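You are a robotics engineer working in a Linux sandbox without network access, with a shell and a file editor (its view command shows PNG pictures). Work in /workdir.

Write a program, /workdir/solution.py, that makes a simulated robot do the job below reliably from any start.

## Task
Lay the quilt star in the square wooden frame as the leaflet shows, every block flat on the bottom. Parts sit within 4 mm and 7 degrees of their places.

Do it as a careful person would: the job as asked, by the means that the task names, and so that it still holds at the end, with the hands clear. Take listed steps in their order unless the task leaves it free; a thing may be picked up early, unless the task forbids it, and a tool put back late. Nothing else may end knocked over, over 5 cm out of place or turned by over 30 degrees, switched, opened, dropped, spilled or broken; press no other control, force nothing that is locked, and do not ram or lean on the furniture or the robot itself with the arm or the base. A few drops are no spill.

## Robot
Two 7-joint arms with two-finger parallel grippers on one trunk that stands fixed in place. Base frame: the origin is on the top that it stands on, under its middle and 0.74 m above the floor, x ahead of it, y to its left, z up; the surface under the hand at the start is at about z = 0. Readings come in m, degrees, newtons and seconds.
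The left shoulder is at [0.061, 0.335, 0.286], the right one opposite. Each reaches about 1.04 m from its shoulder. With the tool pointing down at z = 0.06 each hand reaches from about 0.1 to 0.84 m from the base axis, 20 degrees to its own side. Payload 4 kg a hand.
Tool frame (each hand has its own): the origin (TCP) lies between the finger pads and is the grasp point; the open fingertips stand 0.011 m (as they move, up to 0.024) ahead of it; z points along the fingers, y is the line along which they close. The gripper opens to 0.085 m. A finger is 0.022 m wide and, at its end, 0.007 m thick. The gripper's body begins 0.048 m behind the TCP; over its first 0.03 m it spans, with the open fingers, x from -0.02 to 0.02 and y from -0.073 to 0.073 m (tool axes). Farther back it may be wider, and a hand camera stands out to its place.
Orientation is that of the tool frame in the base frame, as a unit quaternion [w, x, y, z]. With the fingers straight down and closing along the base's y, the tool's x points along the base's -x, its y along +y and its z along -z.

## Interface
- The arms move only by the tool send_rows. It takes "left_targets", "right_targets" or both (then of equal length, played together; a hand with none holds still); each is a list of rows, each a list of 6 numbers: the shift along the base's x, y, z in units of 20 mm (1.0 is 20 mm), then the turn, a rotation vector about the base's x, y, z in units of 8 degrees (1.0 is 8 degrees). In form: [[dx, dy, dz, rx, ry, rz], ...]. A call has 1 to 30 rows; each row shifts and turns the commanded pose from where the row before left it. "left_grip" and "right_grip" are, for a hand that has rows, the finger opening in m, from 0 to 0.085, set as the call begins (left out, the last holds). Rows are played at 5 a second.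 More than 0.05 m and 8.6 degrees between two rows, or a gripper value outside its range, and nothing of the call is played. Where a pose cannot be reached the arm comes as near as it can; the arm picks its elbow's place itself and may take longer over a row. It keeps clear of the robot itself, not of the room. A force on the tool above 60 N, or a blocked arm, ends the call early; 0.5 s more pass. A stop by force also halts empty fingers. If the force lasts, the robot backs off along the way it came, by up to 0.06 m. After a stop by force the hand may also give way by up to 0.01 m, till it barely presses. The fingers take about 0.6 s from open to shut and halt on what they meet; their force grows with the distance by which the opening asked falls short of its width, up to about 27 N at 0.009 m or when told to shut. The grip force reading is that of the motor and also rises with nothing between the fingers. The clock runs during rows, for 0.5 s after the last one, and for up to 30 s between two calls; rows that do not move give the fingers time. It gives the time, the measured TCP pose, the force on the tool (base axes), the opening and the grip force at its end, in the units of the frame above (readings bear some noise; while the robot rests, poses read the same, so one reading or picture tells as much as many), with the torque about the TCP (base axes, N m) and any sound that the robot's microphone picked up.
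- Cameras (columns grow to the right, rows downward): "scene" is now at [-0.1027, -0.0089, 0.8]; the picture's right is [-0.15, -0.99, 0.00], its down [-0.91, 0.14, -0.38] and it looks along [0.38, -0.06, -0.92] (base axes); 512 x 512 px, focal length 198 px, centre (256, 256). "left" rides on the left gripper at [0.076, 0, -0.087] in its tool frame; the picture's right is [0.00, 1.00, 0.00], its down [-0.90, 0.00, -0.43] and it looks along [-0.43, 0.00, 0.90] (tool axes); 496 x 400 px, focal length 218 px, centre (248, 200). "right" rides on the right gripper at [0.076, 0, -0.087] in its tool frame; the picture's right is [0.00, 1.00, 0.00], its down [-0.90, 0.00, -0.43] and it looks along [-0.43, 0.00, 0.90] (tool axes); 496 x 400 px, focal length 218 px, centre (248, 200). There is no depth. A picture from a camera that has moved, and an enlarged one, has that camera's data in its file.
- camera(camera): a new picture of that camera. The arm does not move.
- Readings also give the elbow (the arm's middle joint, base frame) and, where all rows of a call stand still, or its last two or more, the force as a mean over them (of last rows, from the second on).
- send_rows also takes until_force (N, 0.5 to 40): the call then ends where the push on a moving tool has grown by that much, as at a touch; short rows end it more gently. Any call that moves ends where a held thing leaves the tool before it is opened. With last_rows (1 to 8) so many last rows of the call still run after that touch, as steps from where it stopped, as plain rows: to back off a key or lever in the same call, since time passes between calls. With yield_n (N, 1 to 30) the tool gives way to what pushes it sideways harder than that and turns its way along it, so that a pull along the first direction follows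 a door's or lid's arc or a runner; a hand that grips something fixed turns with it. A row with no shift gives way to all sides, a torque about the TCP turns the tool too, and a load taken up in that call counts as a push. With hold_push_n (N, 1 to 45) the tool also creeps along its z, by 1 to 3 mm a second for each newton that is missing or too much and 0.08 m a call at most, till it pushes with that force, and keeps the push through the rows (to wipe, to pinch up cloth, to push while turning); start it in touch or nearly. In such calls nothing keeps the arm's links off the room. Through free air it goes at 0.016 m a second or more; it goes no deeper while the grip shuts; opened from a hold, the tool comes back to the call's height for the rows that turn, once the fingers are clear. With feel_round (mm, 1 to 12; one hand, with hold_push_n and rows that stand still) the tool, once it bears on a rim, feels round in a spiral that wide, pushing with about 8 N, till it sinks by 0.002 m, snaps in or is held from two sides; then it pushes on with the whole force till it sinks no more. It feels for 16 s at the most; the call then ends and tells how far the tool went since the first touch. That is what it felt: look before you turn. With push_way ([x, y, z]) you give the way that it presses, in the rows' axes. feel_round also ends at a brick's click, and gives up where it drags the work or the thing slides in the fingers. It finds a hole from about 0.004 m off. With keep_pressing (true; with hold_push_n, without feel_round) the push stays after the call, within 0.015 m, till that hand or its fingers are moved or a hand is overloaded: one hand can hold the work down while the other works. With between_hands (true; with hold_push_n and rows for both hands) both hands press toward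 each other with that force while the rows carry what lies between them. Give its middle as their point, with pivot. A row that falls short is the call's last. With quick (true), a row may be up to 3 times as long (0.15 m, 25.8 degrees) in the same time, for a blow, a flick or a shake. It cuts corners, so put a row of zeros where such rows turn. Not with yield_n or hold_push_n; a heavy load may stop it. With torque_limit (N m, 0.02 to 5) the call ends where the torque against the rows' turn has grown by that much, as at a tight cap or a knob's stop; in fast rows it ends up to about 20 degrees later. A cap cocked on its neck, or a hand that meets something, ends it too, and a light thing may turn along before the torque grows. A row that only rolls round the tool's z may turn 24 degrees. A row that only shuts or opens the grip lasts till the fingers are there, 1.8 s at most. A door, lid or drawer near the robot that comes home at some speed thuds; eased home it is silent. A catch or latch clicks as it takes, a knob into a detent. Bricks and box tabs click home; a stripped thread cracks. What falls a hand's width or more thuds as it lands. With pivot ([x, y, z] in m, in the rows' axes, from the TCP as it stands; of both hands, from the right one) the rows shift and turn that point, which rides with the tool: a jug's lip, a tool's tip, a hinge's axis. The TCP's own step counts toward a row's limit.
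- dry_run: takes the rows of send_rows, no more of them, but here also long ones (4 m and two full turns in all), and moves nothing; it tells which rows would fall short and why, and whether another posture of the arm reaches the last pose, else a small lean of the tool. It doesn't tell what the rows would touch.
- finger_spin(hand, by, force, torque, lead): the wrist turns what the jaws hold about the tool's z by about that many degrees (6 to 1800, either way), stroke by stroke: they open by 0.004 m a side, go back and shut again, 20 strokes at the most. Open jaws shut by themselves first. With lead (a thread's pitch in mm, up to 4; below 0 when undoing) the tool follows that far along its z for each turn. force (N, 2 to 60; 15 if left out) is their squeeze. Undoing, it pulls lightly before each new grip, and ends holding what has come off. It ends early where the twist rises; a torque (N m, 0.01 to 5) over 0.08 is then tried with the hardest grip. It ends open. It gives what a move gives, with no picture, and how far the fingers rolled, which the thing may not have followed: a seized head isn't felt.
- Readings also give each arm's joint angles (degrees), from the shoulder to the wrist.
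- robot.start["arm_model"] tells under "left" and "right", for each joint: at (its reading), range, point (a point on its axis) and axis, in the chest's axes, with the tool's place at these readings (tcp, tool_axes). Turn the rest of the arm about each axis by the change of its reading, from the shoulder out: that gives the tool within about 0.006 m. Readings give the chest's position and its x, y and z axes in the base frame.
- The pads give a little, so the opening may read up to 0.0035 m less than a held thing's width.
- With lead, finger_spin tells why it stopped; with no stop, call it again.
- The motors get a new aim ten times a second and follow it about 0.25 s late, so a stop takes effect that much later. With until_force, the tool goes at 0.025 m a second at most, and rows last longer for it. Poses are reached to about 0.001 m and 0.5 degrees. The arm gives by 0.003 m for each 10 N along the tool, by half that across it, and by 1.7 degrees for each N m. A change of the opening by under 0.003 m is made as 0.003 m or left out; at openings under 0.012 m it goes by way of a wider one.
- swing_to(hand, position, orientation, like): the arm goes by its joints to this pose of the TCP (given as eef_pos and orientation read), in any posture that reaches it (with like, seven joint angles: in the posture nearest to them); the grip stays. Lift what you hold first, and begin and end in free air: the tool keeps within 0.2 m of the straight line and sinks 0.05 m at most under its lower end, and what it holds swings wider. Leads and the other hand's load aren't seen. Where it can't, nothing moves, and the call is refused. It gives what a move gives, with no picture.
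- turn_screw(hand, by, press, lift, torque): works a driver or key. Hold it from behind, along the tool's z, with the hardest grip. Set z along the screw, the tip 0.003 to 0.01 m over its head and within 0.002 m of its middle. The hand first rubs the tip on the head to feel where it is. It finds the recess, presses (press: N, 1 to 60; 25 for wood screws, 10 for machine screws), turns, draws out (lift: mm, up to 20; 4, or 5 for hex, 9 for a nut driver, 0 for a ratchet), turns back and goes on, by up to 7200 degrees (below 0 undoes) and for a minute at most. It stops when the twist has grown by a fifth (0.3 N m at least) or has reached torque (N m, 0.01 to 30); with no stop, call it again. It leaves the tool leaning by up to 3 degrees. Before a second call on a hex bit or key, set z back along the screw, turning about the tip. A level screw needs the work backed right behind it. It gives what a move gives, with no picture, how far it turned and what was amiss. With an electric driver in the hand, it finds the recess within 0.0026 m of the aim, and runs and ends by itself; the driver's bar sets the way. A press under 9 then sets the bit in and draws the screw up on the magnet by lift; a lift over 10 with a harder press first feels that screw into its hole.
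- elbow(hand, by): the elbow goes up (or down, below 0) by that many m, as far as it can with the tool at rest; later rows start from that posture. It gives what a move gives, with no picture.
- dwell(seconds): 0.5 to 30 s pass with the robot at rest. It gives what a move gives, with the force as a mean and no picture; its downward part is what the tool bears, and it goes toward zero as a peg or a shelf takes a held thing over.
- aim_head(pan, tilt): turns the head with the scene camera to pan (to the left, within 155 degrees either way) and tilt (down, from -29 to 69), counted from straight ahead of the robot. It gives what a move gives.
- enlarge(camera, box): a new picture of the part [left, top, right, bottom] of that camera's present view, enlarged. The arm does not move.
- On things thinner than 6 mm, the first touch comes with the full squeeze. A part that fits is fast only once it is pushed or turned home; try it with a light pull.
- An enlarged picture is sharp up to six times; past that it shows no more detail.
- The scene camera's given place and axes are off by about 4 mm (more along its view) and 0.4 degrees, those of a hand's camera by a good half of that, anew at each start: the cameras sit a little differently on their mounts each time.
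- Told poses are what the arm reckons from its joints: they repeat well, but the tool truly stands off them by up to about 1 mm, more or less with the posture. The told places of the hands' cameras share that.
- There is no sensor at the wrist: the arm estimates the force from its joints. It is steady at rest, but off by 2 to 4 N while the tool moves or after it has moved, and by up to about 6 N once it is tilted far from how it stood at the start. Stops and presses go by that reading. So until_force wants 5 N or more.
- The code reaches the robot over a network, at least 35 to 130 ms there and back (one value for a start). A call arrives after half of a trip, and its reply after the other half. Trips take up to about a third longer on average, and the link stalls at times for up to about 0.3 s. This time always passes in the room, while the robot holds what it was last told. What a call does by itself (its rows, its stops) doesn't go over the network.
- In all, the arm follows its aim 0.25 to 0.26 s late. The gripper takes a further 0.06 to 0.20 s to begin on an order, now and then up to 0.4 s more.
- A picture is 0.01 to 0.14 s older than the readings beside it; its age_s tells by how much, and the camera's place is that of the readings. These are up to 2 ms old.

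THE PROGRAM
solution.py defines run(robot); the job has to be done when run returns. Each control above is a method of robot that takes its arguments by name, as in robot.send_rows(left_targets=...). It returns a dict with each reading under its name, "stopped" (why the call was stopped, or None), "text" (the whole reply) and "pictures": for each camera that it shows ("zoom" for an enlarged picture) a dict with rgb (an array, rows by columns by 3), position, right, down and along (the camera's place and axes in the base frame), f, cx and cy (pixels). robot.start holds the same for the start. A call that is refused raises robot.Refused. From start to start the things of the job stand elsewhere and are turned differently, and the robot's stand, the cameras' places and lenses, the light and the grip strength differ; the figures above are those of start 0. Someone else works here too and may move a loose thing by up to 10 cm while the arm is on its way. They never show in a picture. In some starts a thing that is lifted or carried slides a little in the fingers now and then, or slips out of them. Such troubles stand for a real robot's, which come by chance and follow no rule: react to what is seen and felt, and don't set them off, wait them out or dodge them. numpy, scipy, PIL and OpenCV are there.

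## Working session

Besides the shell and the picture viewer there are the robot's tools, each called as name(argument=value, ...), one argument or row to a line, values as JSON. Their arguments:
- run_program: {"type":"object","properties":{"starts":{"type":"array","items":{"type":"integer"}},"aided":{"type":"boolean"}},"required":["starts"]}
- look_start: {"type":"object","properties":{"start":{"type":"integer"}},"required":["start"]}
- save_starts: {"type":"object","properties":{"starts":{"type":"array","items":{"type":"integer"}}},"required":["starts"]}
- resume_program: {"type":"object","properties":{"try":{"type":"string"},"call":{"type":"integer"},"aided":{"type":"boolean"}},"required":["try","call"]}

Start 0 reads:
t: 0.0
left_eef_pos: [0.4515, 0.0886, 0.2653]
left_orientation: [0.001, 0.0, 1.0, 0.0]
left_ft_force: [0.0, 0.0, 0.0]
left_moment: [0.0, 0.0, 0.0]
left_finger_gap: 0.0853
left_gripper_force: 0.0
left_joint angles: [13.1, 25.3, -27.9, 85.1, 12.1, 72.6, 137.7]
left_elbow: [0.234, 0.296, 0.668]
right_eef_pos: [0.381, -0.2573, 0.3264]
right_orientation: [0.0, 0.0, 1.0, 0.0]
right_ft_force: [0.0, 0.0, 0.0]
right_moment: [0.0, 0.0, 0.0]
right_finger_gap: 0.0853
right_gripper_force: 0.1
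right_joint angles: [123.6, -32.1, 76.0, 101.4, 31.2, 87.7, 128.6]
right_elbow: [0.1891, -0.507, 0.6449]
chest position: [0.0, 0.0, 0.2859]
chest axes: [[1.0, 0.0, 0.0], [0.0, 1.0, 0.0], [0.0, 0.0, 1.0]]
head pan, tilt: [-8.8, 67.5]
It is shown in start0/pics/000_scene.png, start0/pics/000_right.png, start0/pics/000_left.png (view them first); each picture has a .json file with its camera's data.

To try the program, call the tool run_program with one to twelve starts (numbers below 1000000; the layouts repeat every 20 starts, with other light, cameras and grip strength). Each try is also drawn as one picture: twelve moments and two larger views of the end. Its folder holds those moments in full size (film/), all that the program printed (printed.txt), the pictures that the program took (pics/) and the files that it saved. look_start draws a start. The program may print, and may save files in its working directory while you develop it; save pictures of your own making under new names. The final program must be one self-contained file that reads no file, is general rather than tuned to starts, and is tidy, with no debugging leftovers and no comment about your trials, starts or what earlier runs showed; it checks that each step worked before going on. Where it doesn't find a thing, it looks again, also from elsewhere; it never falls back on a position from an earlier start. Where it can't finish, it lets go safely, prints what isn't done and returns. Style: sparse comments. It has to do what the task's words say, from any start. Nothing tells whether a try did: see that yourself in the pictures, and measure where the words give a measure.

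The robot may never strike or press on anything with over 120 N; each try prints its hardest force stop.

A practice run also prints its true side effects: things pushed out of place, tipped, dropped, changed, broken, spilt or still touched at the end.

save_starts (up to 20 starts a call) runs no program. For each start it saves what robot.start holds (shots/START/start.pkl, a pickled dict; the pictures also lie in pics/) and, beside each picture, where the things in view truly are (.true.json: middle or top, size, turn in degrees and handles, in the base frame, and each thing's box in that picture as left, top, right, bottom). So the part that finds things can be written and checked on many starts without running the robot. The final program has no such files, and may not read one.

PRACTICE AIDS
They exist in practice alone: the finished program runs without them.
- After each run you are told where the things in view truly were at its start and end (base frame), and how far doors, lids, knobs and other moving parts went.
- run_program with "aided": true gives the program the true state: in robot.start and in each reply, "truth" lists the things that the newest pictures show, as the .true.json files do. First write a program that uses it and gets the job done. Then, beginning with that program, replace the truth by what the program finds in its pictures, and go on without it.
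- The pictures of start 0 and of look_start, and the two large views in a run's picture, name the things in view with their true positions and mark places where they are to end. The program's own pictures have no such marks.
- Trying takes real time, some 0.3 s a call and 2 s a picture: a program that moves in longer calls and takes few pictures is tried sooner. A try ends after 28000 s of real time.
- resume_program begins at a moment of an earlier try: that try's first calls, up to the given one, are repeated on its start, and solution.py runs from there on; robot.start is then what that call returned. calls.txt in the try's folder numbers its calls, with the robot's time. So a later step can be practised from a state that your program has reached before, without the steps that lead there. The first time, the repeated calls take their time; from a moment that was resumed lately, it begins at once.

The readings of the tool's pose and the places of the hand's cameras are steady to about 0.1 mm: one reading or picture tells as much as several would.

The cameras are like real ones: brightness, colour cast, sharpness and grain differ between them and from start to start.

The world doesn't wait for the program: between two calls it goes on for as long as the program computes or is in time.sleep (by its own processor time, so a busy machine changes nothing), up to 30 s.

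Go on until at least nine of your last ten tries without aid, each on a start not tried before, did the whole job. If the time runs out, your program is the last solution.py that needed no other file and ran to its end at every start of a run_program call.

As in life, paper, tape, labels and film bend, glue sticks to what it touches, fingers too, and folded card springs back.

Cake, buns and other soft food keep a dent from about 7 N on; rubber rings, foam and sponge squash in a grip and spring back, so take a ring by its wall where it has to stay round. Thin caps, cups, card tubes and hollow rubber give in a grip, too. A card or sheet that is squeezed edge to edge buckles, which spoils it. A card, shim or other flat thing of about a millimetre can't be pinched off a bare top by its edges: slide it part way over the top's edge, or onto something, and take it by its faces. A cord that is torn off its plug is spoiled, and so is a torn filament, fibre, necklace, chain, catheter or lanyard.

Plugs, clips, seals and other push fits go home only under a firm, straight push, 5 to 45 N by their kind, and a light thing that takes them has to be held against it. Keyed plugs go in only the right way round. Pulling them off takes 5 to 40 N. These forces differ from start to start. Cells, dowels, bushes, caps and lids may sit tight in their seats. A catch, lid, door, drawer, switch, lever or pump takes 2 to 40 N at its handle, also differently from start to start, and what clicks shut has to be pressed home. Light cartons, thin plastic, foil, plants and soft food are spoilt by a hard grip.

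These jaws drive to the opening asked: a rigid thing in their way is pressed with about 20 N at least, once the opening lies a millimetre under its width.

```bash
cd /workdir; ls -laR . | head -50; cat start0/pics/*.json; nproc; python3 -c "import cv2, scipy, numpy; print(cv2.__version__, scipy.__version__, numpy.__version__)"
```

```text
.:
total 16
drwxr-xr-x  4 agent agent 4096 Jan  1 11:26 .
drwxr-xr-x 22 root  root  4096 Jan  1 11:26 ..
drwxr-xr-x  2 agent agent 4096 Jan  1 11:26 pics
drwxr-xr-x  3 agent agent 4096 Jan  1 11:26 start0

./pics:
total 8
drwxr-xr-x 2 agent agent 4096 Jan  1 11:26 .
drwxr-xr-x 4 agent agent 4096 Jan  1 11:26 ..

./start0:
total 12
drwxr-xr-x 3 agent agent 4096 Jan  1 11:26 .
drwxr-xr-x 4 agent agent 4096 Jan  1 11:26 ..
drwxr-xr-x 2 agent agent 4096 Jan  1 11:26 pics

./start0/pics:
total 1028
drwxr-xr-x 2 agent agent   4096 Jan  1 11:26 .
drwxr-xr-x 3 agent agent   4096 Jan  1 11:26 ..
-rw-r--r-- 1 agent agent    195 Jan  1  1970 000_left.json
-rw-r--r-- 1 agent agent 332315 Jan  1  1970 000_left.png
-rw-r--r-- 1 agent agent    197 Jan  1  1970 000_right.json
-rw-r--r-- 1 agent agent 283585 Jan  1  1970 000_right.png
-rw-r--r-- 1 agent agent    196 Jan  1  1970 000_scene.json
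-rw-r--r-- 1 agent agent 408309 Jan  1  1970 000_scene.png
{"position": [0.3764, 0.0887, 0.3524], "right": [0.0002, 1.0, -0.0011], "down": [0.9027, 0.0003, 0.4303], "along": [0.4303, -0.001, -0.9027], "f": 218.4, "cx": 248.0, "cy": 200.0, "age_s": 0.031}{"position": [0.3061, -0.2585, 0.4118], "right": [-0.0012, 1.0, -0.0015], "down": [0.9026, 0.0017, 0.4304], "along": [0.4304, -0.0007, -0.9026], "f": 218.4, "cx": 248.0, "cy": 200.0, "age_s": 0.03}{"position": [-0.1027, -0.0089, 0.8], "right": [-0.153, -0.9882, 0.0], "down": [-0.9132, 0.1414, -0.3821], "along": [0.3776, -0.0584, -0.9241], "f": 197.7, "cx": 256.0, "cy": 256.0, "age_s": 0.03}2
4.12.0 1.16.1 2.3.5
```

View /workdir/start0/pics/000_scene.png

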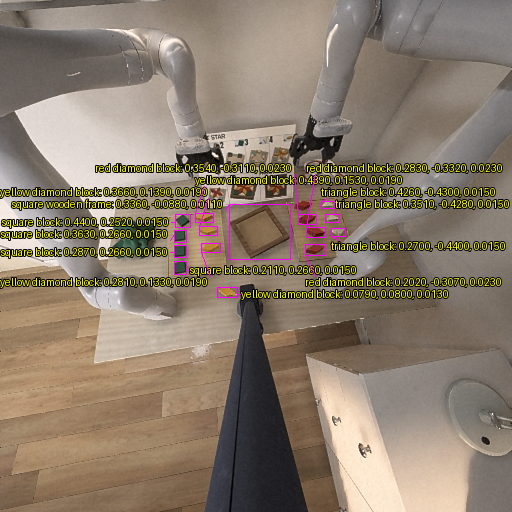

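View /workdir/start0/pics/000_left.png

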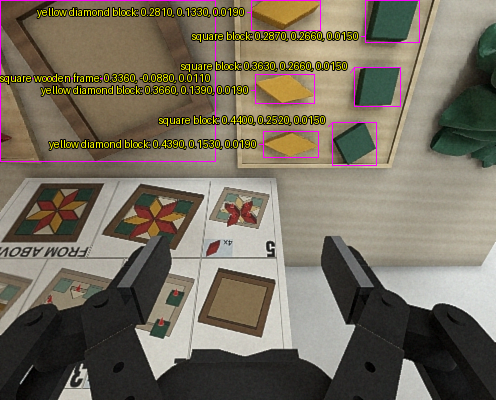

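View /workdir/start0/pics/000_right.png

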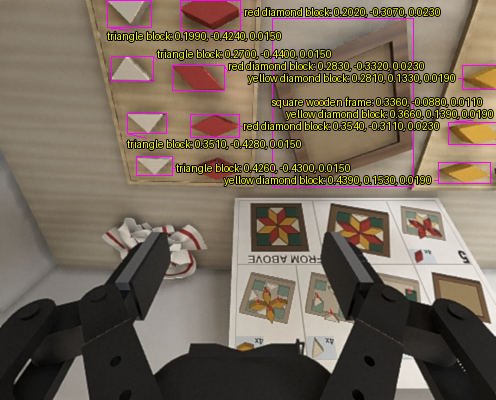

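save_starts(
  starts=[0,1,2,3,4,5,6,7,8,9,10,11,12,13,14,15,16,17,18,19],
)

```text
shots/0: start.pkl, pics/000_scene.true.json, pics/000_right.true.json, pics/000_left.true.json
shots/1: start.pkl, pics/000_scene.true.json, pics/000_right.true.json, pics/000_left.true.json
shots/2: start.pkl, pics/000_scene.true.json, pics/000_right.true.json, pics/000_left.true.json
shots/3: start.pkl, pics/000_scene.true.json, pics/000_right.true.json, pics/000_left.true.json
shots/4: start.pkl, pics/000_scene.true.json, pics/000_right.true.json, pics/000_left.true.json
shots/5: start.pkl, pics/000_scene.true.json, pics/000_right.true.json, pics/000_left.true.json
shots/6: start.pkl, pics/000_scene.true.json, pics/000_right.true.json, pics/000_left.true.json
shots/7: start.pkl, pics/000_scene.true.json, pics/000_right.true.json, pics/000_left.true.json
shots/8: start.pkl, pics/000_scene.true.json, pics/000_right.true.json, pics/000_left.true.json
shots/9: start.pkl, pics/000_scene.true.json, pics/000_right.true.json, pics/000_left.true.json
shots/10: start.pkl, pics/000_scene.true.json, pics/000_right.true.json, pics/000_left.true.json
shots/11: start.pkl, pics/000_scene.true.json, pics/000_right.true.json, pics/000_left.true.json
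shots/12: start.pkl, pics/000_scene.true.json, pics/000_right.true.json, pics/000_left.true.json
shots/13: start.pkl, pics/000_scene.true.json, pics/000_right.true.json, pics/000_left.true.json
shots/14: start.pkl, pics/000_scene.true.json, pics/000_right.true.json, pics/000_left.true.json
shots/15: start.pkl, pics/000_scene.true.json, pics/000_right.true.json, pics/000_left.true.json
shots/16: start.pkl, pics/000_scene.true.json, pics/000_right.true.json, pics/000_left.true.json
shots/17: start.pkl, pics/000_scene.true.json, pics/000_right.true.json, pics/000_left.true.json
shots/18: start.pkl, pics/000_scene.true.json, pics/000_right.true.json, pics/000_left.true.json
shots/19: start.pkl, pics/000_scene.true.json, pics/000_right.true.json, pics/000_left.true.json
```

look_start(
  start=1,
)

```text
t: 0.0
left_eef_pos: [0.4361, 0.3242, 0.3151]
left_orientation: [0.001, 0.001, 1.0, 0.0]
left_ft_force: [0.0, 0.0, 0.0]
left_moment: [0.0, 0.0, 0.0]
left_finger_gap: 0.0851
left_gripper_force: 0.1
left_joint angles: [49.7, 14.1, 62.3, 95.8, -12.8, 77.7, -165.3]
left_elbow: [0.1371, 0.2531, 0.692]
right_eef_pos: [0.3712, -0.0603, 0.3018]
right_orientation: [0.0, 0.0, 1.0, 0.0]
right_ft_force: [0.0, 0.0, 0.0]
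right_moment: [0.0, 0.0, 0.0]
right_finger_gap: 0.0851
right_gripper_force: 0.1
right_joint angles: [33.5, 15.3, -9.4, 89.8, 2.6, 75.1, 136.7]
right_elbow: [0.1549, -0.274, 0.692]
chest position: [-0.0001, 0.0, 0.2859]
chest axes: [[1.0, 0.0004, 0.0], [-0.0004, 1.0, 0.0], [0.0, 0.0, 1.0]]
head pan, tilt: [3.9, 61.8]
pictures: runs/002_start1/pics/000_scene.png, runs/002_start1/pics/000_right.png, runs/002_start1/pics/000_left.png
```

```bash
cd /workdir; ls shots/0 shots/0/pics; cat shots/0/pics/000_scene.true.json; echo; python3 -c "
import pickle
d=pickle.load(open('shots/0/start.pkl','rb'))
for k,v in d.items():
    if k=='pictures':
        for c,p in v.items(): print(c,{a:(b if a!='rgb' else b.shape) for a,b in p.items()})
    else: print(k,repr(v))
"
```

```text
shots/0:
pics
start.pkl

shots/0/pics:
000_left.json
000_left.png
000_left.true.json
000_right.json
000_right.png
000_right.true.json
000_scene.json
000_scene.png
000_scene.true.json
{"time_s": 0.0, "things": [{"name": "square wooden frame", "centre": [0.336, -0.088, 0.011], "size": [0.2, 0.2, 0.022], "yaw": 111.0, "tilt": 0, "foot_top_z": [0.0, 0.022], "box": [229, 204, 290, 259]}, {"name": "square block", "centre": [0.211, 0.266, 0.015], "size": [0.045, 0.045, 0.017], "yaw": -88.0, "tilt": 0, "foot_top_z": [0.006, 0.023], "box": [174, 261, 186, 274]}, {"name": "square block", "centre": [0.287, 0.266, 0.015], "size": [0.045, 0.045, 0.017], "yaw": -93.0, "tilt": 0, "foot_top_z": [0.006, 0.023], "box": [174, 245, 186, 257]}, {"name": "square block", "centre": [0.363, 0.266, 0.015], "size": [0.045, 0.045, 0.017], "yaw": -89.0, "tilt": 0, "foot_top_z": [0.006, 0.023], "box": [174, 230, 186, 242]}, {"name": "square block", "centre": [0.44, 0.252, 0.015], "size": [0.045, 0.045, 0.017], "yaw": -145.0, "tilt": 0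, "foot_top_z": [0.006, 0.023], "box": [175, 214, 190, 227]}, {"name": "triangle block", "centre": [0.199, -0.424, 0.015], "size": [0.06, 0.032, 0.017], "yaw": -89.0, "tilt": 0, "foot_top_z": [0.006, 0.023]}, {"name": "triangle block", "centre": [0.27, -0.44, 0.015], "size": [0.06, 0.032, 0.017], "yaw": 89.0, "tilt": 0, "foot_top_z": [0.006, 0.023], "box": [331, 228, 345, 236]}, {"name": "triangle block", "centre": [0.351, -0.428, 0.015], "size": [0.06, 0.032, 0.017], "yaw": -90.0, "tilt": 0, "foot_top_z": [0.006, 0.023], "box": [325, 214, 339, 222]}, {"name": "triangle block", "centre": [0.426, -0.43, 0.015], "size": [0.06, 0.032, 0.017], "yaw": -93.0, "tilt": 0, "foot_top_z": [0.006, 0.023], "box": [321, 201, 334, 208]}, {"name": "yellow diamond block", "centre": [0.079, 0.08, 0.013], "size": [0.079, 0.035, 0.025], "yaw": 68.0, "tilt": 0, "foot_top_z": [0.0, 0.025], "box": [217, 287, 237, 297]}, {"name": "yellow diamond block", "centre": [0.281, 0.133, 0.019], "size": [0.079, 0.035, 0.025], "yaw": 93.0, "tilt": 0, "foot_top_z": [0.006, 0.031], "box": [201, 243, 220, 252]}, {"name": "yellow diamond block", "centre": [0.366, 0.139, 0.019], "size": [0.079, 0.035, 0.025], "yaw": -101.0, "tilt": 0, "foot_top_z": [0.006, 0.031], "box": [199, 226, 217, 235]}, {"name": "yellow diamond block", "centre": [0.439, 0.153, 0.019], "size": [0.079, 0.035, 0.025], "yaw": -92.0, "tilt": 0, "foot_top_z": [0.006, 0.031], "box": [195, 213, 213, 222]}, {"name": "red diamond block", "centre": [0.202, -0.307, 0.023], "size": [0.079, 0.035, 0.033], "yaw": -89.0, "tilt": 0, "foot_top_z": [0.006, 0.039], "box": [305, 244, 325, 255]}, {"name": "red diamond block", "centre": [0.283, -0.332, 0.023], "size": [0.079, 0.035, 0.033], "yaw": -113.0, "tilt": 0, "foot_top_z": [0.006, 0.039], "box": [306,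 227, 325, 237]}, {"name": "red diamond block", "centre": [0.354, -0.311, 0.023], "size": [0.079, 0.035, 0.033], "yaw": -90.0, "tilt": 0, "foot_top_z": [0.006, 0.039], "box": [298, 214, 316, 224]}]}
stopped None
text 't: 0.0\nleft_eef_pos: [0.4515, 0.0886, 0.2653]\nleft_orientation: [0.001, 0.0, 1.0, 0.0]\nleft_ft_force: [0.0, 0.0, 0.0]\nleft_moment: [0.0, 0.0, 0.0]\nleft_finger_gap: 0.0853\nleft_gripper_force: 0.0\nleft_joint angles: [13.1, 25.3, -27.9, 85.1, 12.1, 72.6, 137.7]\nleft_elbow: [0.234, 0.296, 0.668]\nright_eef_pos: [0.381, -0.2573, 0.3264]\nright_orientation: [0.0, 0.0, 1.0, 0.0]\nright_ft_force: [0.0, 0.0, 0.0]\nright_moment: [0.0, 0.0, 0.0]\nright_finger_gap: 0.0853\nright_gripper_force: 0.1\nright_joint angles: [123.6, -32.1, 76.0, 101.4, 31.2, 87.7, 128.6]\nright_elbow: [0.1891, -0.507, 0.6449]\nchest position: [0.0, 0.0, 0.2859]\nchest axes: [[1.0, 0.0, 0.0], [0.0, 1.0, 0.0], [0.0, 0.0, 1.0]]\nhead pan, tilt: [-8.8, 67.5]'
t 0.0
left_eef_pos [0.4515, 0.0886, 0.2653]
left_orientation [0.001, 0.0, 1.0, 0.0]
left_ft_force [0.0, 0.0, 0.0]
left_moment [0.0, 0.0, 0.0]
left_finger_gap 0.0853
left_gripper_force 0.0
left_joint angles [13.1, 25.3, -27.9, 85.1, 12.1, 72.6, 137.7]
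left_elbow [0.234, 0.296, 0.668]
right_eef_pos [0.381, -0.2573, 0.3264]
right_orientation [0.0, 0.0, 1.0, 0.0]
right_ft_force [0.0, 0.0, 0.0]
right_moment [0.0, 0.0, 0.0]
right_finger_gap 0.0853
right_gripper_force 0.1
right_joint angles [123.6, -32.1, 76.0, 101.4, 31.2, 87.7, 128.6]
right_elbow [0.1891, -0.507, 0.6449]
chest position [0.0, 0.0, 0.2859]
chest axes [[1.0, 0.0, 0.0], [0.0, 1.0, 0.0], [0.0, 0.0, 1.0]]
head pan, tilt [-8.8, 67.5]
scene {'position': array([-0.1027, -0.0089,  0.8   ]), 'right': array([-0.153 , -0.9882,  0.    ]), 'down': array([-0.9132,  0.1414, -0.3821]), 'along': array([ 0.3776, -0.0584, -0.9241]), 'f': 197.7, 'cx': 256.0, 'cy': 256.0, 'age_s': 0.03, 'rgb': (512, 512, 3)}
right {'position': array([ 0.3061, -0.2585,  0.4118]), 'right': array([-0.0012,  1.    , -0.0015]), 'down': array([0.9026, 0.0017, 0.4304]), 'along': array([ 4.304e-01, -7.000e-04, -9.026e-01]), 'f': 218.4, 'cx': 248.0, 'cy': 200.0, 'age_s': 0.03, 'rgb': (400, 496, 3)}
left {'position': array([0.3764, 0.0887, 0.3524]), 'right': array([ 2.0e-04,  1.0e+00, -1.1e-03]), 'down': array([9.027e-01, 3.000e-04, 4.303e-01]), 'along': array([ 0.4303, -0.001 , -0.9027]), 'f': 218.4, 'cx': 248.0, 'cy': 200.0, 'age_s': 0.031, 'rgb': (400, 496, 3)}
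arm_model {'left': {'at': [13.1, 25.26, -27.9, 85.12, 12.11, 72.56, 137.69], 'range': [[-175.0, 175.0], [-126.0, 126.0], [-175.0, 175.0], [2.0, 145.0], [-175.0, 175.0], [-117.0, 117.0], [-175.0, 175.0]], 'point': [[0.06, 0.33, -0.1283], [0.0612, 0.3352, 0.0], [0.1501, 0.3211, 0.1903], [0.2336, 0.2959, 0.3818], [0.3768, 0.157, 0.3208], [0.4514, 0.0888, 0.2892], [0.4514, 0.0886, 0.1217]], 'axis': [[0.0, 0.0, -1.0], [0.2267, 0.974, 0.0], [0.4157, -0.0967, 0.9044], [0.6125, 0.7649, -0.1997], [0.7053, -0.6428, -0.2988], [0.6737, 0.739, 0.0005], [0.0009, -0.0002, -1.0]], 'slides': [False, False, False, False, False, False, False], 'tcp': [0.4515, 0.0886, -0.0203], 'tool_axes': [[-1.0, 0.0008, -0.0009], [0.0008, 1.0, -0.0002], [0.0009, -0.0002, -1.0]]}, 'right': {'at': [123.58, -32.15, 75.96, 101.37, 31.16, 87.68, 128.6], 'range': [[-175.0, 175.0], [-126.0, 126.0], [-175.0, 175.0], [2.0, 145.0], [-175.0, 175.0], [-117.0, 117.0], [-175.0, 175.0]], 'point': [[0.06, -0.33, -0.1283], [0.0645, -0.327, 0.0], [0.1317, -0.4168, 0.1782], [0.1895, -0.5065, 0.3596], [0.3151, -0.3402, 0.3545], [0.3809, -0.2573, 0.3502], [0.3809, -0.2572, 0.1827]], 'axis': [[0.0, 0.0, 1.0], [-0.8331, -0.5532, 0.0], [-0.2944, 0.4433, -0.8467], [-0.6565, 0.55, 0.5162], [-0.6229, -0.7813, 0.0403], [-0.7819, 0.6234, -0.0009], [-0.0008, 0.0004, 1.0]], 'slides': [False, False, False, False, False, False, False], 'tcp': [0.3811, -0.2573, 0.0407], 'tool_axes': [[-1.0, -0.0006, -0.0008], [-0.0006, 1.0, -0.0004], [0.0008, -0.0004, -1.0]]}}
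```

```bash
cd /workdir; mkdir -p dev; python3 -c "
from PIL import Image
ims=[Image.open(f'shots/{i}/pics/000_scene.png').crop((106,80,406,340)).resize((480,416),Image.LANCZOS) for i in range(20)]
for k in range(2):
    W=Image.new('RGB',(480*4,416*3))
    for j,im in enumerate(ims[k*12:k*12+12]): W.paste(im,((j%4)*480,(j//4)*416))
    W.save(f'dev/m{k}.png')
"
```

```text
(no output)
```

View /workdir/dev/m0.png

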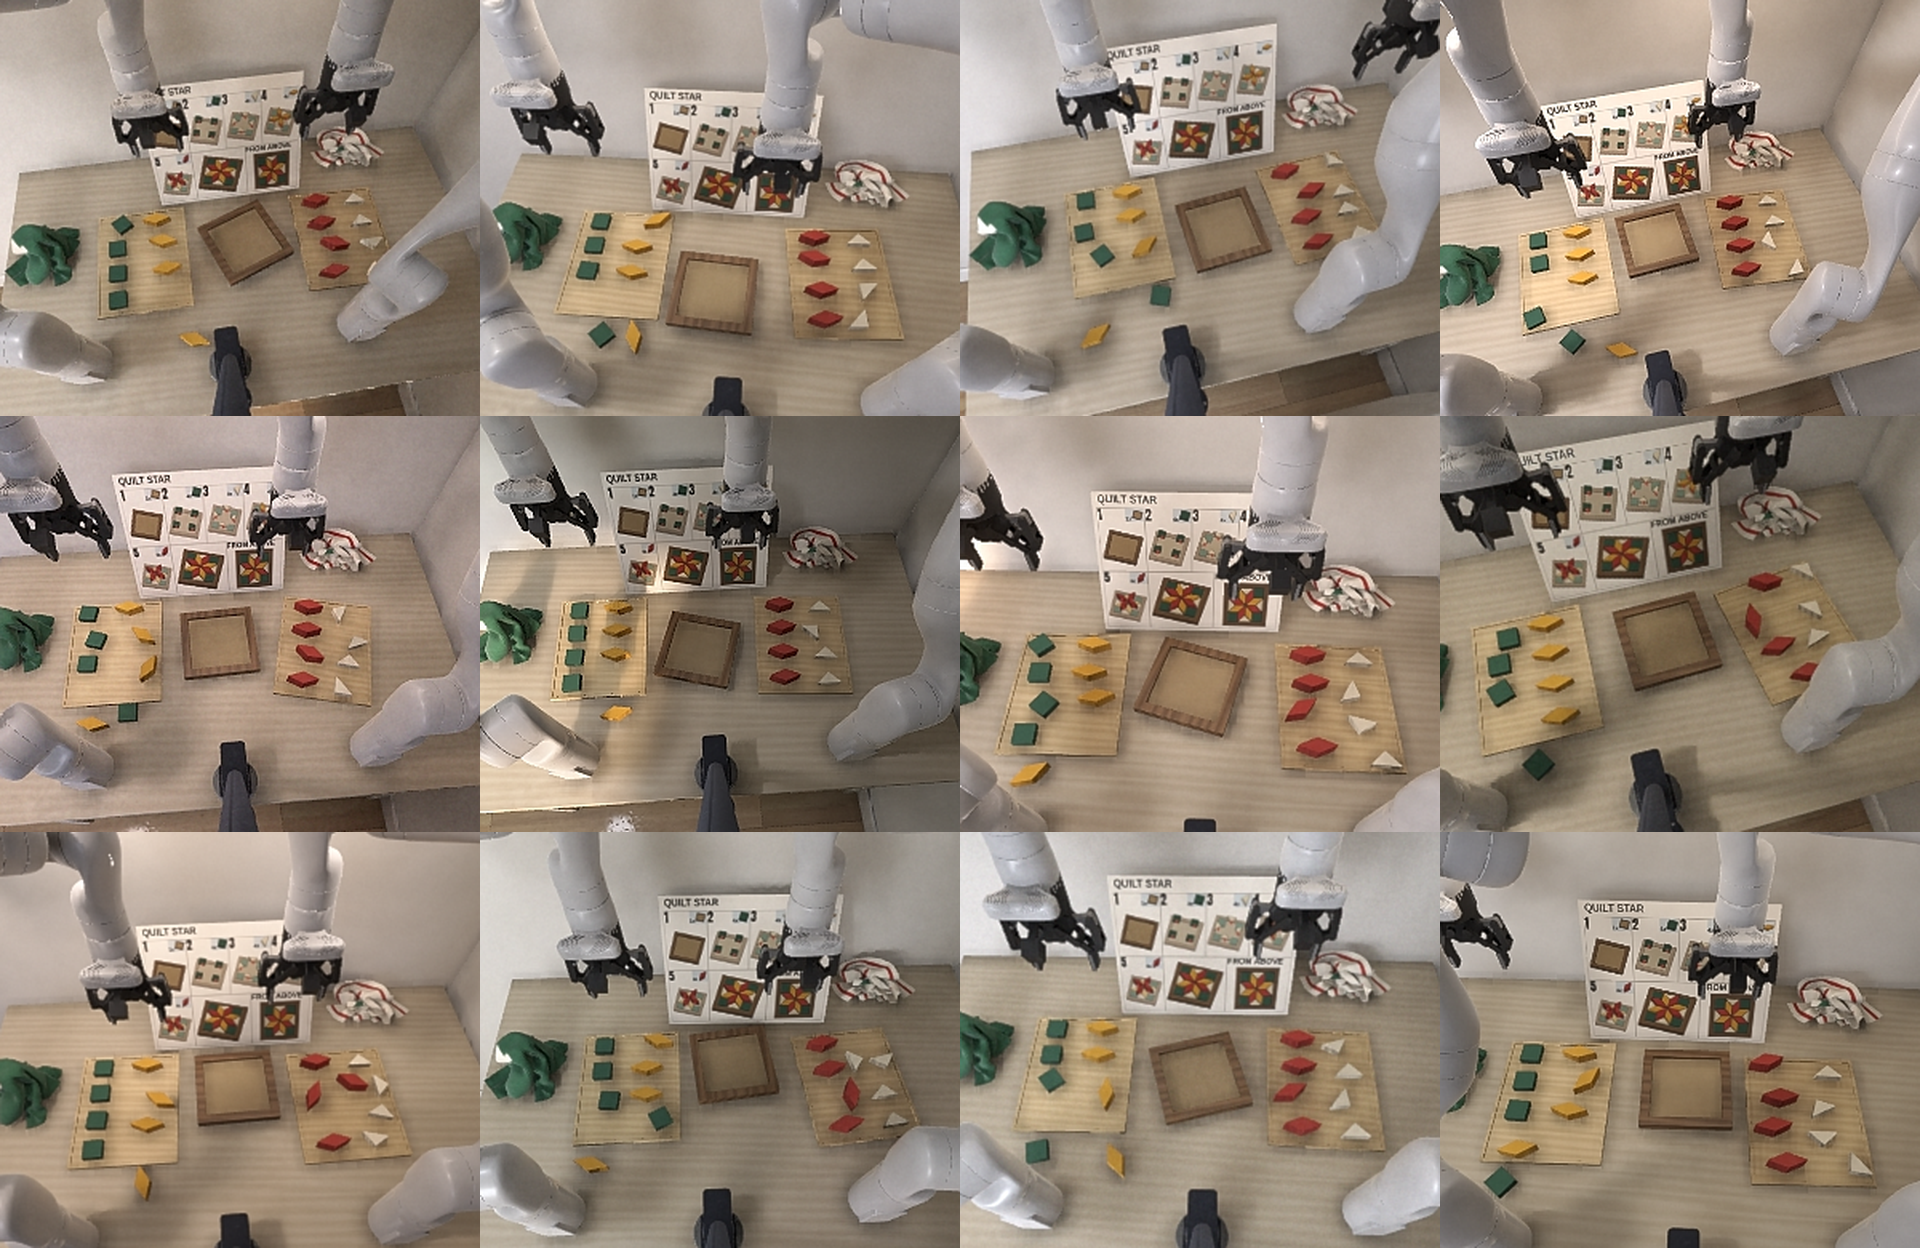

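View /workdir/dev/m1.png

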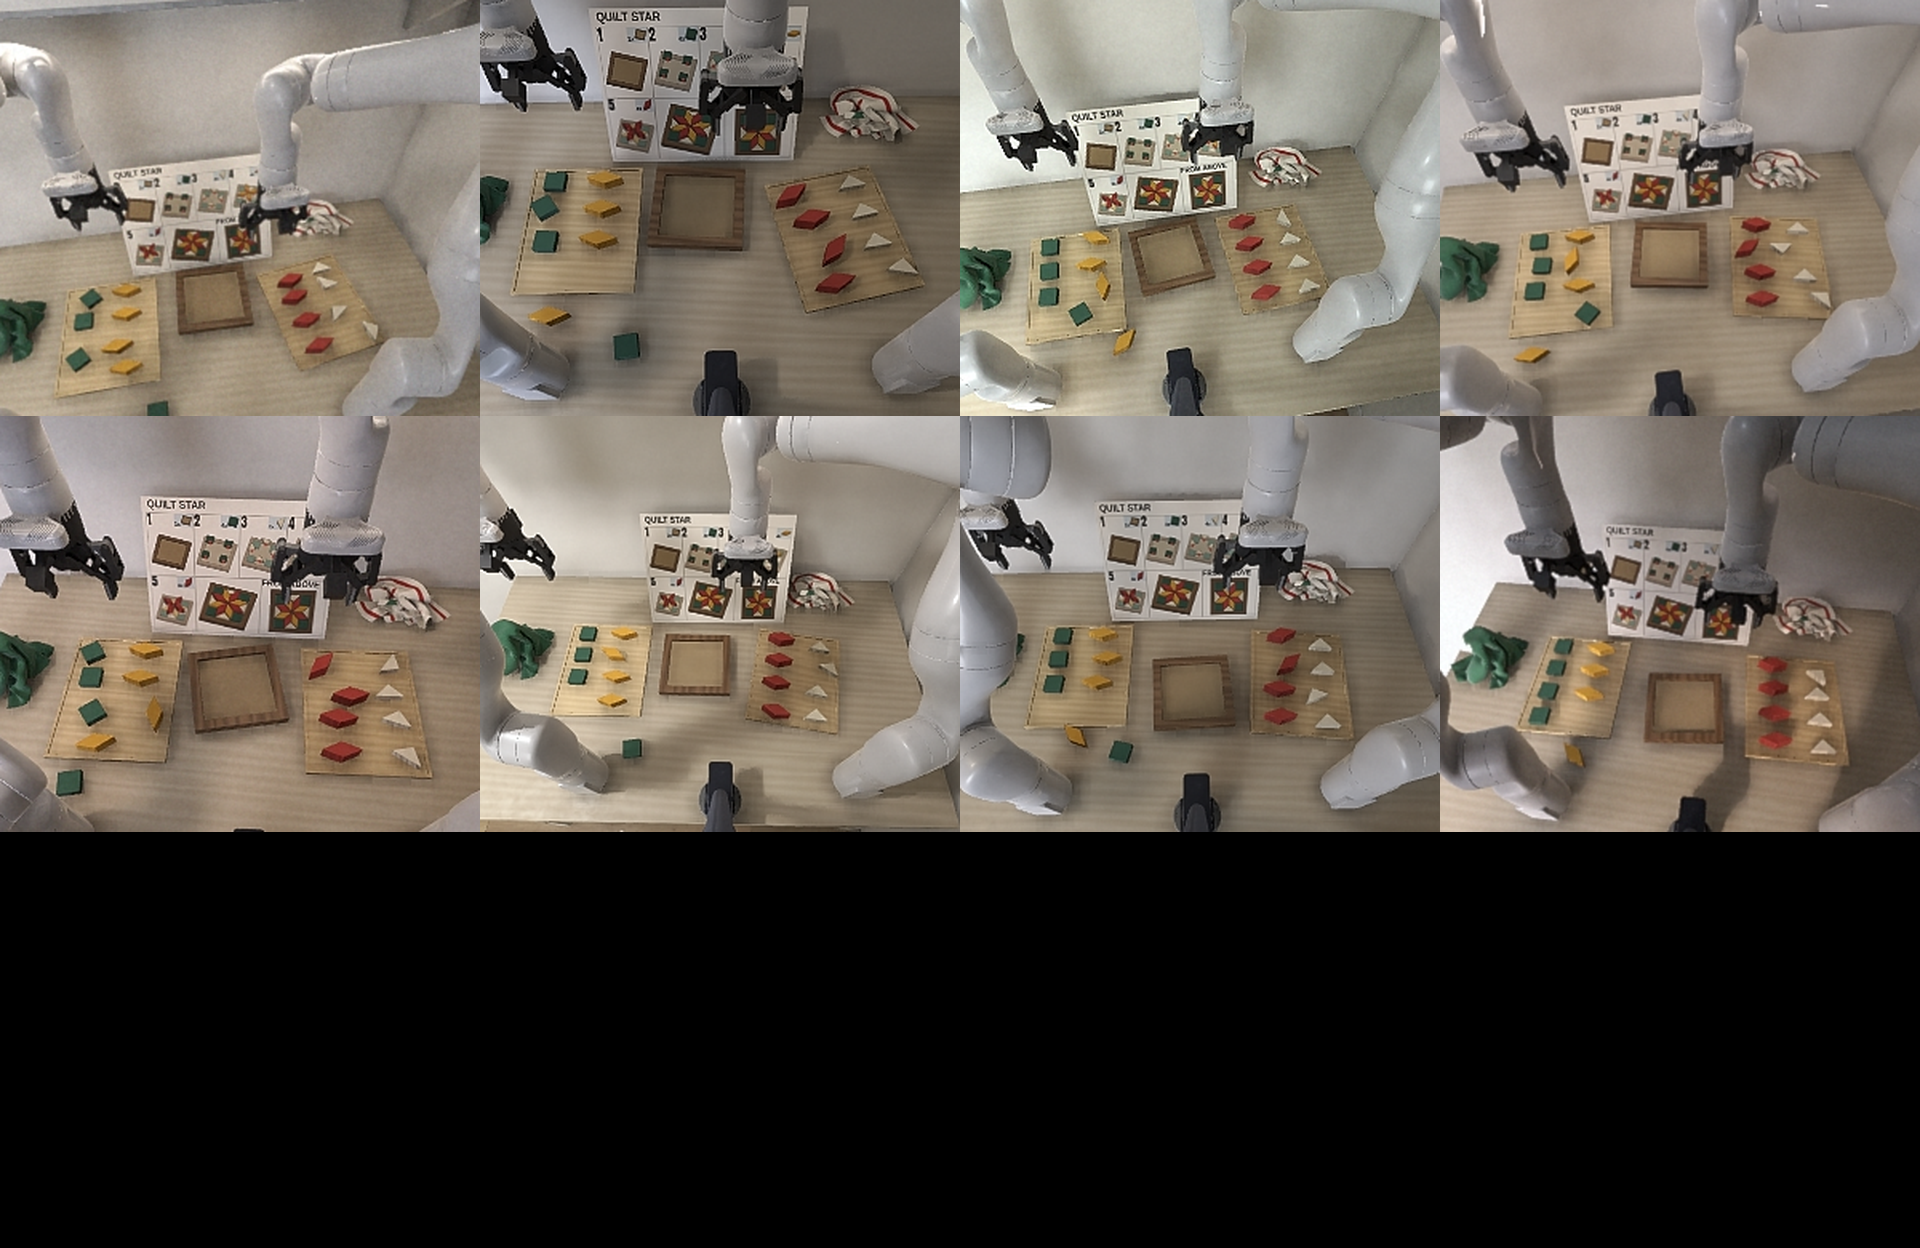

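```bash
cd /workdir; cat > solution.py <<'EOF'
import numpy as np
def proj(p, X):
    d = np.array(X) - p['position']
    return p['cx'] + p['f']*d@p['right']/(d@p['along']), p['cy'] + p['f']*d@p['down']/(d@p['along'])
def run(robot):
    s = robot.start
    print(s.keys())
    print(s.get('truth'))
    L = np.array(s['left_eef_pos']); R = np.array(s['right_eef_pos'])
    dl = (np.array([0.35,0.40,0.3])-L)/0.02/12
    dr = (np.array([0.35,-0.48,0.3])-R)/0.02/12
    r = robot.send_rows(left_targets=[list(dl)+[0,0,0]]*12, right_targets=[list(dr)+[0,0,0]]*12)
    print(r['text']); print(r.keys(), r['pictures'].keys())
    r = robot.camera(camera='scene')
    p = r['pictures']['scene']
    u,v = proj(p,[0.6,-0.07,0.08])
    for box in ([u-55,v-50,u+55,v+50],[u-55,v-45,u,v+5],[u-5,v-45,u+50,v+5],[u-55,v-10,u,v+40],[u-5,v-10,u+50,v+40]):
        r = robot.enlarge(camera='scene', box=[int(b) for b in box])
        print(r['text']); z=r['pictures']['zoom']; print({k:(v if k!='rgb' else v.shape) for k,v in z.items()})
    u,v = proj(p,[0.3,-0.07,0.0])
    r = robot.enlarge(camera='scene', box=[int(b) for b in [u-45,v-45,u+45,v+45]])
    r = robot.enlarge(camera='scene', box=[int(b) for b in [u-120,v-80,u+120,v+80]])
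EOF
```

```text
(no output)
```

run_program(
  starts=[1],
  aided=true,
)

```text
start 1: the program ran to its end; ended at 6 s after 9 calls; force stops 0; side effects: none; picture: runs/003_start1/film.png
truly, at the start (base frame, m): square wooden frame middle [0.302, 0.046, 0.011], turned 176.0 degrees; square block middle [0.174, 0.296, 0.009], turned -133.0 degrees; square block middle [0.337, 0.366, 0.015], turned -93.0 degrees; square block middle [0.413, 0.366, 0.015], turned -89.0 degrees; square block middle [0.489, 0.366, 0.015], turned -92.0 degrees; triangle block middle [0.239, -0.303, 0.015], turned 139.0 degrees; triangle block middle [0.331, -0.319, 0.015], turned -40.0 degrees; triangle block middle [0.398, -0.324, 0.015], turned -86.0 degrees; triangle block middle [0.474, -0.32, 0.015], turned -89.0 degrees; yellow diamond block middle [0.172, 0.22, 0.013], turned -165.0 degrees; yellow diamond block middle [0.337, 0.253, 0.019], turned -93.0 degrees; yellow diamond block middle [0.413, 0.253, 0.019], turned -89.0 degrees; yellow diamond block middle [0.499, 0.214, 0.019], turned -56.0 degrees; red diamond block middle [0.24, -0.216, 0.023], turned -85.0 degrees; red diamond block middle [0.316, -0.212, 0.023], turned -90.0 degrees; red diamond block middle [0.405, -0.2, 0.023], turned 80.0 degrees
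truly, at the end (base frame, m): square wooden frame middle [0.302, 0.046, 0.011], turned 176.0 degrees; square block middle [0.174, 0.296, 0.009], turned -133.0 degrees; square block middle [0.337, 0.366, 0.015], turned -93.0 degrees; square block middle [0.413, 0.366, 0.015], turned -89.0 degrees; square block middle [0.489, 0.366, 0.015], turned -92.0 degrees; triangle block middle [0.239, -0.303, 0.015], turned 139.0 degrees; triangle block middle [0.331, -0.319, 0.015], turned -40.0 degrees; triangle block middle [0.398, -0.324, 0.015], turned -86.0 degrees; triangle block middle [0.474, -0.32, 0.015], turned -89.0 degrees; yellow diamond block middle [0.172, 0.22, 0.013], turned -165.0 degrees; yellow diamond block middle [0.337, 0.253, 0.019], turned -93.0 degrees; yellow diamond block middle [0.413, 0.253, 0.019], turned -89.0 degrees; yellow diamond block middle [0.499, 0.214, 0.019], turned -56.0 degrees; red diamond block middle [0.24, -0.216, 0.023], turned -85.0 degrees; red diamond block middle [0.316, -0.212, 0.023], turned -90.0 degrees; red diamond block middle [0.405, -0.2, 0.023], turned 80.0 degrees
01, 1.0, 0.0], [0.0, 0.0, 1.0]]
head pan, tilt: [3.9, 61.8]
hardest press of base, trunk or arm so far: 32 N
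stops so far: 1
stopped in row 11 (right hand): the arm was blocked (upper arm on something outside); the commanded pose is now the measured one
dict_keys(['stopped', 'text', 't', 'left_eef_pos', 'left_orientation', 'left_ft_force', 'left_moment', 'left_finger_gap', 'left_gripper_force', 'left_joint angles', 'left_elbow', 'right_eef_pos', 'right_orientation', 'right_ft_force', 'right_moment', 'right_finger_gap', 'right_gripper_force', 'right_joint angles', 'right_elbow', "left joints allow a turn about the tool's z of", "right joints allow a turn about the tool's z of", 'the right upper arm leant on something, up to 41 N', 'chest position', 'chest axes', 'head pan, tilt', 'hardest press of base, trunk or arm so far', 'stops so far', 'stopped in row 11 (right hand)', 'truth', 'pictures']) dict_keys([])
4.65 times; it has an f, cx and cy of its own
{'position': array([-0.095 ,  0.0045,  0.8063]), 'right': array([ 6.800e-02, -9.977e-01,  1.000e-04]), 'down': array([-0.879 , -0.06  , -0.4731]), 'along': array([ 0.472 ,  0.0321, -0.881 ]), 'f': 1056.2, 'cx': 125.7, 'cy': 544.6, 'age_s': 0.041, 'rgb': (512, 512, 3)}
9.31 times; it has an f, cx and cy of its own
{'position': array([-0.095 ,  0.0045,  0.8063]), 'right': array([ 6.800e-02, -9.977e-01,  1.000e-04]), 'down': array([-0.879 , -0.0599, -0.4731]), 'along': array([ 0.472 ,  0.0321, -0.881 ]), 'f': 2112.4, 'cx': 251.3, 'cy': 1019.3, 'age_s': 0.024, 'rgb': (512, 512, 3)}
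9.31 times; it has an f, cx and cy of its own
{'position': array([-0.095 ,  0.0045,  0.8063]), 'right': array([ 6.800e-02, -9.977e-01,  1.000e-04]), 'down': array([-0.879 , -0.06  , -0.4731]), 'along': array([ 0.472 ,  0.0321, -0.881 ]), 'f': 2112.4, 'cx': -214.1, 'cy': 1019.3, 'age_s': 0.04, 'rgb': (512, 512, 3)}
9.31 times; it has an f, cx and cy of its own
{'position': array([-0.095 ,  0.0045,  0.8063]), 'right': array([ 6.800e-02, -9.977e-01,  1.000e-04]), 'down': array([-0.879 , -0.06  , -0.4731]), 'along': array([ 0.472 ,  0.0321, -0.881 ]), 'f': 2112.4, 'cx': 251.3, 'cy': 693.5, 'age_s': 0.047, 'rgb': (512, 512, 3)}
9.31 times; it has an f, cx and cy of its own
{'position': array([-0.095 ,  0.0045,  0.8063]), 'right': array([ 6.800e-02, -9.977e-01,  1.000e-04]), 'down': array([-0.879 , -0.06  , -0.4731]), 'along': array([ 0.472 ,  0.0321, -0.881 ]), 'f': 2112.4, 'cx': -214.1, 'cy': 693.5, 'age_s': 0.029, 'rgb': (512, 512, 3)}
```

```bash
cd /workdir; ls -R runs/003_start1; cat runs/003_start1/printed.txt | cut -c1-3000 | head -50; cat runs/003_start1/calls.txt
```

```text
runs/003_start1:
calls.txt
film
film.png
pics
printed.txt
solution.py

runs/003_start1/film:
00_0s.png
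01_0s.png
02_5s.png
03_5s.png
04_5s.png
05_5s.png
06_5s.png
07_5s.png
08_5s.png
09_5s.png
10_6s.png
11_6s.png

runs/003_start1/pics:
000_left.json
000_left.png
000_right.json
000_right.png
000_scene.json
000_scene.png
003_scene.json
003_scene.png
004_zoom.json
004_zoom.png
005_zoom.json
005_zoom.png
006_zoom.json
006_zoom.png
007_zoom.json
007_zoom.png
008_zoom.json
008_zoom.png
009_zoom.json
009_zoom.png
010_zoom.json
010_zoom.png
dict_keys(['stopped', 'text', 't', 'left_eef_pos', 'left_orientation', 'left_ft_force', 'left_moment', 'left_finger_gap', 'left_gripper_force', 'left_joint angles', 'left_elbow', 'right_eef_pos', 'right_orientation', 'right_ft_force', 'right_moment', 'right_finger_gap', 'right_gripper_force', 'right_joint angles', 'right_elbow', 'chest position', 'chest axes', 'head pan, tilt', 'truth', 'pictures', 'arm_model'])
[{'name': 'square wooden frame', 'centre': [0.302, 0.046, 0.011], 'size': [0.2, 0.2, 0.022], 'yaw': 176.0, 'tilt': 0, 'foot_top_z': [0.0, 0.022]}, {'name': 'square block', 'centre': [0.174, 0.296, 0.009], 'size': [0.045, 0.045, 0.017], 'yaw': -133.0, 'tilt': 0, 'foot_top_z': [0.0, 0.017]}, {'name': 'square block', 'centre': [0.337, 0.366, 0.015], 'size': [0.045, 0.045, 0.017], 'yaw': -93.0, 'tilt': 0, 'foot_top_z': [0.006, 0.023]}, {'name': 'square block', 'centre': [0.413, 0.366, 0.015], 'size': [0.045, 0.045, 0.017], 'yaw': -89.0, 'tilt': 0, 'foot_top_z': [0.006, 0.023]}, {'name': 'square block', 'centre': [0.489, 0.366, 0.015], 'size': [0.045, 0.045, 0.017], 'yaw': -92.0, 'tilt': 0, 'foot_top_z': [0.006, 0.023]}, {'name': 'triangle block', 'centre': [0.239, -0.303, 0.015], 'size': [0.06, 0.032, 0.017], 'yaw': 139.0, 'tilt': 0, 'foot_top_z': [0.006, 0.023]}, {'name': 'triangle block', 'centre': [0.331, -0.319, 0.015], 'size': [0.06,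 0.032, 0.017], 'yaw': -40.0, 'tilt': 0, 'foot_top_z': [0.006, 0.023]}, {'name': 'triangle block', 'centre': [0.398, -0.324, 0.015], 'size': [0.06, 0.032, 0.017], 'yaw': -86.0, 'tilt': 0, 'foot_top_z': [0.006, 0.023]}, {'name': 'triangle block', 'centre': [0.474, -0.32, 0.015], 'size': [0.06, 0.032, 0.017], 'yaw': -89.0, 'tilt': 0, 'foot_top_z': [0.006, 0.023]}, {'name': 'yellow diamond block', 'centre': [0.172, 0.22, 0.013], 'size': [0.079, 0.035, 0.025], 'yaw': -165.0, 'tilt': 0, 'foot_top_z': [0.0, 0.025]}, {'name': 'yellow diamond block', 'centre': [0.337, 0.253, 0.019], 'size': [0.079, 0.035, 0.025], 'yaw': -93.0, 'tilt': 0, 'foot_top_z': [0.006, 0.031]}, {'name': 'yellow diamond block', 'centre': [0.413, 0.253, 0.019], 'size': [0.079, 0.035, 0.025], 'yaw': -89.0, 'tilt': 0, 'foot_top_z': [0.006, 0.031]}, {'name': 'yellow diamond block', 'centre': [0.499, 0.214, 0.019], 'size': [0.079, 0.035, 0.025], 'yaw': -56.0, 'tilt': 0, 'foot_top_z': [0.006, 0.031]}, {'name': 'red diamond block', 'centre': [0.24, -0.216, 0.023], 'size': [0.079, 0.035, 0.033], 'yaw': -85.0, 'tilt': 0, 'foot_top_z': [0.006, 0.039]}, {'name': 'red diamond block', 'centre': [0.316, -0.212, 0.023], 'size': [0.079, 0.035, 0.033], 'yaw': -90.0, 'tilt': 0, 'foot_top_z': [0.006, 0.039]}, {'name': 'red diamond block', 'centre': [0.405, -0.2, 0.023], 'size': [0.079, 0.035, 0.033], 'yaw': 80.0, 'tilt': 0, 'foot_top_z': [0.006, 0.039]}]
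t: 5.1
left_eef_pos: [0.3716, 0.3794, 0.3039]
left_orientation: [0.001, 0.0, 1.0, -0.001]
left_ft_force: [-0.7, 1.4, 0.4]
left_moment: [-0.25, 0.01, 0.06]
left_finger_gap: 0.0851
left_gripper_force: 0.1
left_joint angles: [52.6, 1.2, 64.3, 106.7, -1.2, 72.7, -167.9]
left_elbow: [0.076, 0.324, 0.7059]
right_eef_pos: [0.3553, -0.3699, 0.3011]
right_orientation: [0.002, -0.003, 1.0, -0.003]
right_ft_force: [-0.2, 1.4, 0.2]
right_moment: [-0.27, -0.02, 0.02]
right_finger_gap: 0.0851
right_gripper_force: 0.1
right_joint angles: [-73.2, 38.3, -108.0, 106.7, 36.5, 87.6, 139.3]
right_elbow: [0.121, -0.5789, 0.6201]
left joints allow a turn about the tool's z of: [340.0, -80.0]
right joints allow a turn about the tool's z of: [360.0, -70.0]
the right upper arm leant on something, up to 41 N
chest position: [-0.0001, 0.0, 0.2859]
chest axes: [[1.0, -0.0001, 0.0], [0.0001, 1.0, 0.0], [0.0, 0.0, 1.0]]
head pan, tilt: [3.9, 61.8]
hardest press of base, trunk or arm so far: 32 N
stops so far: 1
stopped in row 11 (right hand): the arm was blocked (upper arm on something outside); the commanded pose is now the measured one
dict_keys(['stopped', 'text', 't', 'left_eef_pos', 'left_orientation', 'left_ft_force', 'left_moment', 'left_finger_gap', 'left_gripper_force', 'left_joint angles', 'left_elbow', 'right_eef_pos', 'right_orientation', 'right_ft_force', 'right_moment', 'right_finger_gap', 'right_gripper_force', 'right_joint angles', 'right_elbow', "left joints allow a turn about the tool's z of", "right joints allow a turn about the tool's z of", 'the right upper arm leant on something, up to 41 N', 'chest position', 'chest axes', 'head pan, tilt', 'hardest press of base, trunk or arm so far', 'stops so far', 'stopped in row 11 (right hand)', 'truth', 'pictures']) dict_keys([])
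4.65 times; it has an f, cx and cy of its own
{'position': array([-0.095 ,  0.0045,  0.8063]), 'right': array([ 6.800e-02, -9.977e-01,  1.000e-04]), 'down': array([-0.879 , -0.06  , -0.4731]), 'along': array([ 0.472 ,  0.0321, -0.881 ]), 'f': 1056.2, 'cx': 125.7, 'cy': 544.6, 'age_s': 0.041, 'rgb': (512, 512, 3)}
9.31 times; it has an f, cx and cy of its own
{'position': array([-0.095 ,  0.0045,  0.8063]), 'right': array([ 6.800e-02, -9.977e-01,  1.000e-04]), 'down': array([-0.879 , -0.0599, -0.4731]), 'along': array([ 0.472 ,  0.0321, -0.881 ]), 'f': 2112.4, 'cx': 251.3, 'cy': 1019.3, 'age_s': 0.024, 'rgb': (512, 512, 3)}
9.31 times; it has an f, cx and cy of its own
{'position': array([-0.095 ,  0.0045,  0.8063]), 'right': array([ 6.800e-02, -9.977e-01,  1.000e-04]), 'down': array([-0.879 , -0.06  , -0.4731]), 'along': array([ 0.472 ,  0.0321, -0.881 ]), 'f': 2112.4, 'cx': -214.1, 'cy': 1019.3, 'age_s': 0.04, 'rgb': (512, 512, 3)}
9.31 times; it has an f, cx and cy of its own
{'position': array([-0.095 ,  0.0045,  0.8063]), 'right': array([ 6.800e-02, -9.977e-01,  1.000e-04]), 'down': array([-0.879 , -0.06  , -0.4731]), 'along': array([ 0.472 ,  0.0321, -0.881 ]), 'f': 2112.4, 'cx': 251.3, 'cy': 693.5, 'age_s': 0.047, 'rgb': (512, 512, 3)}
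9.31 times; it has an f, cx and cy of its own
{'position': array([-0.095 ,  0.0045,  0.8063]), 'right': array([ 6.800e-02, -9.977e-01,  1.000e-04]), 'down': array([-0.879 , -0.06  , -0.4731]), 'along': array([ 0.472 ,  0.0321, -0.881 ]), 'f': 2112.4, 'cx': -214.1, 'cy': 693.5, 'age_s': 0.029, 'rgb': (512, 512, 3)}
1 5.1 s send_rows
2 5.2 s camera
3 5.3 s enlarge
4 5.5 s enlarge
5 5.6 s enlarge
6 5.8 s enlarge
7 5.9 s enlarge
8 6.0 s enlarge
9 6.2 s enlarge
```

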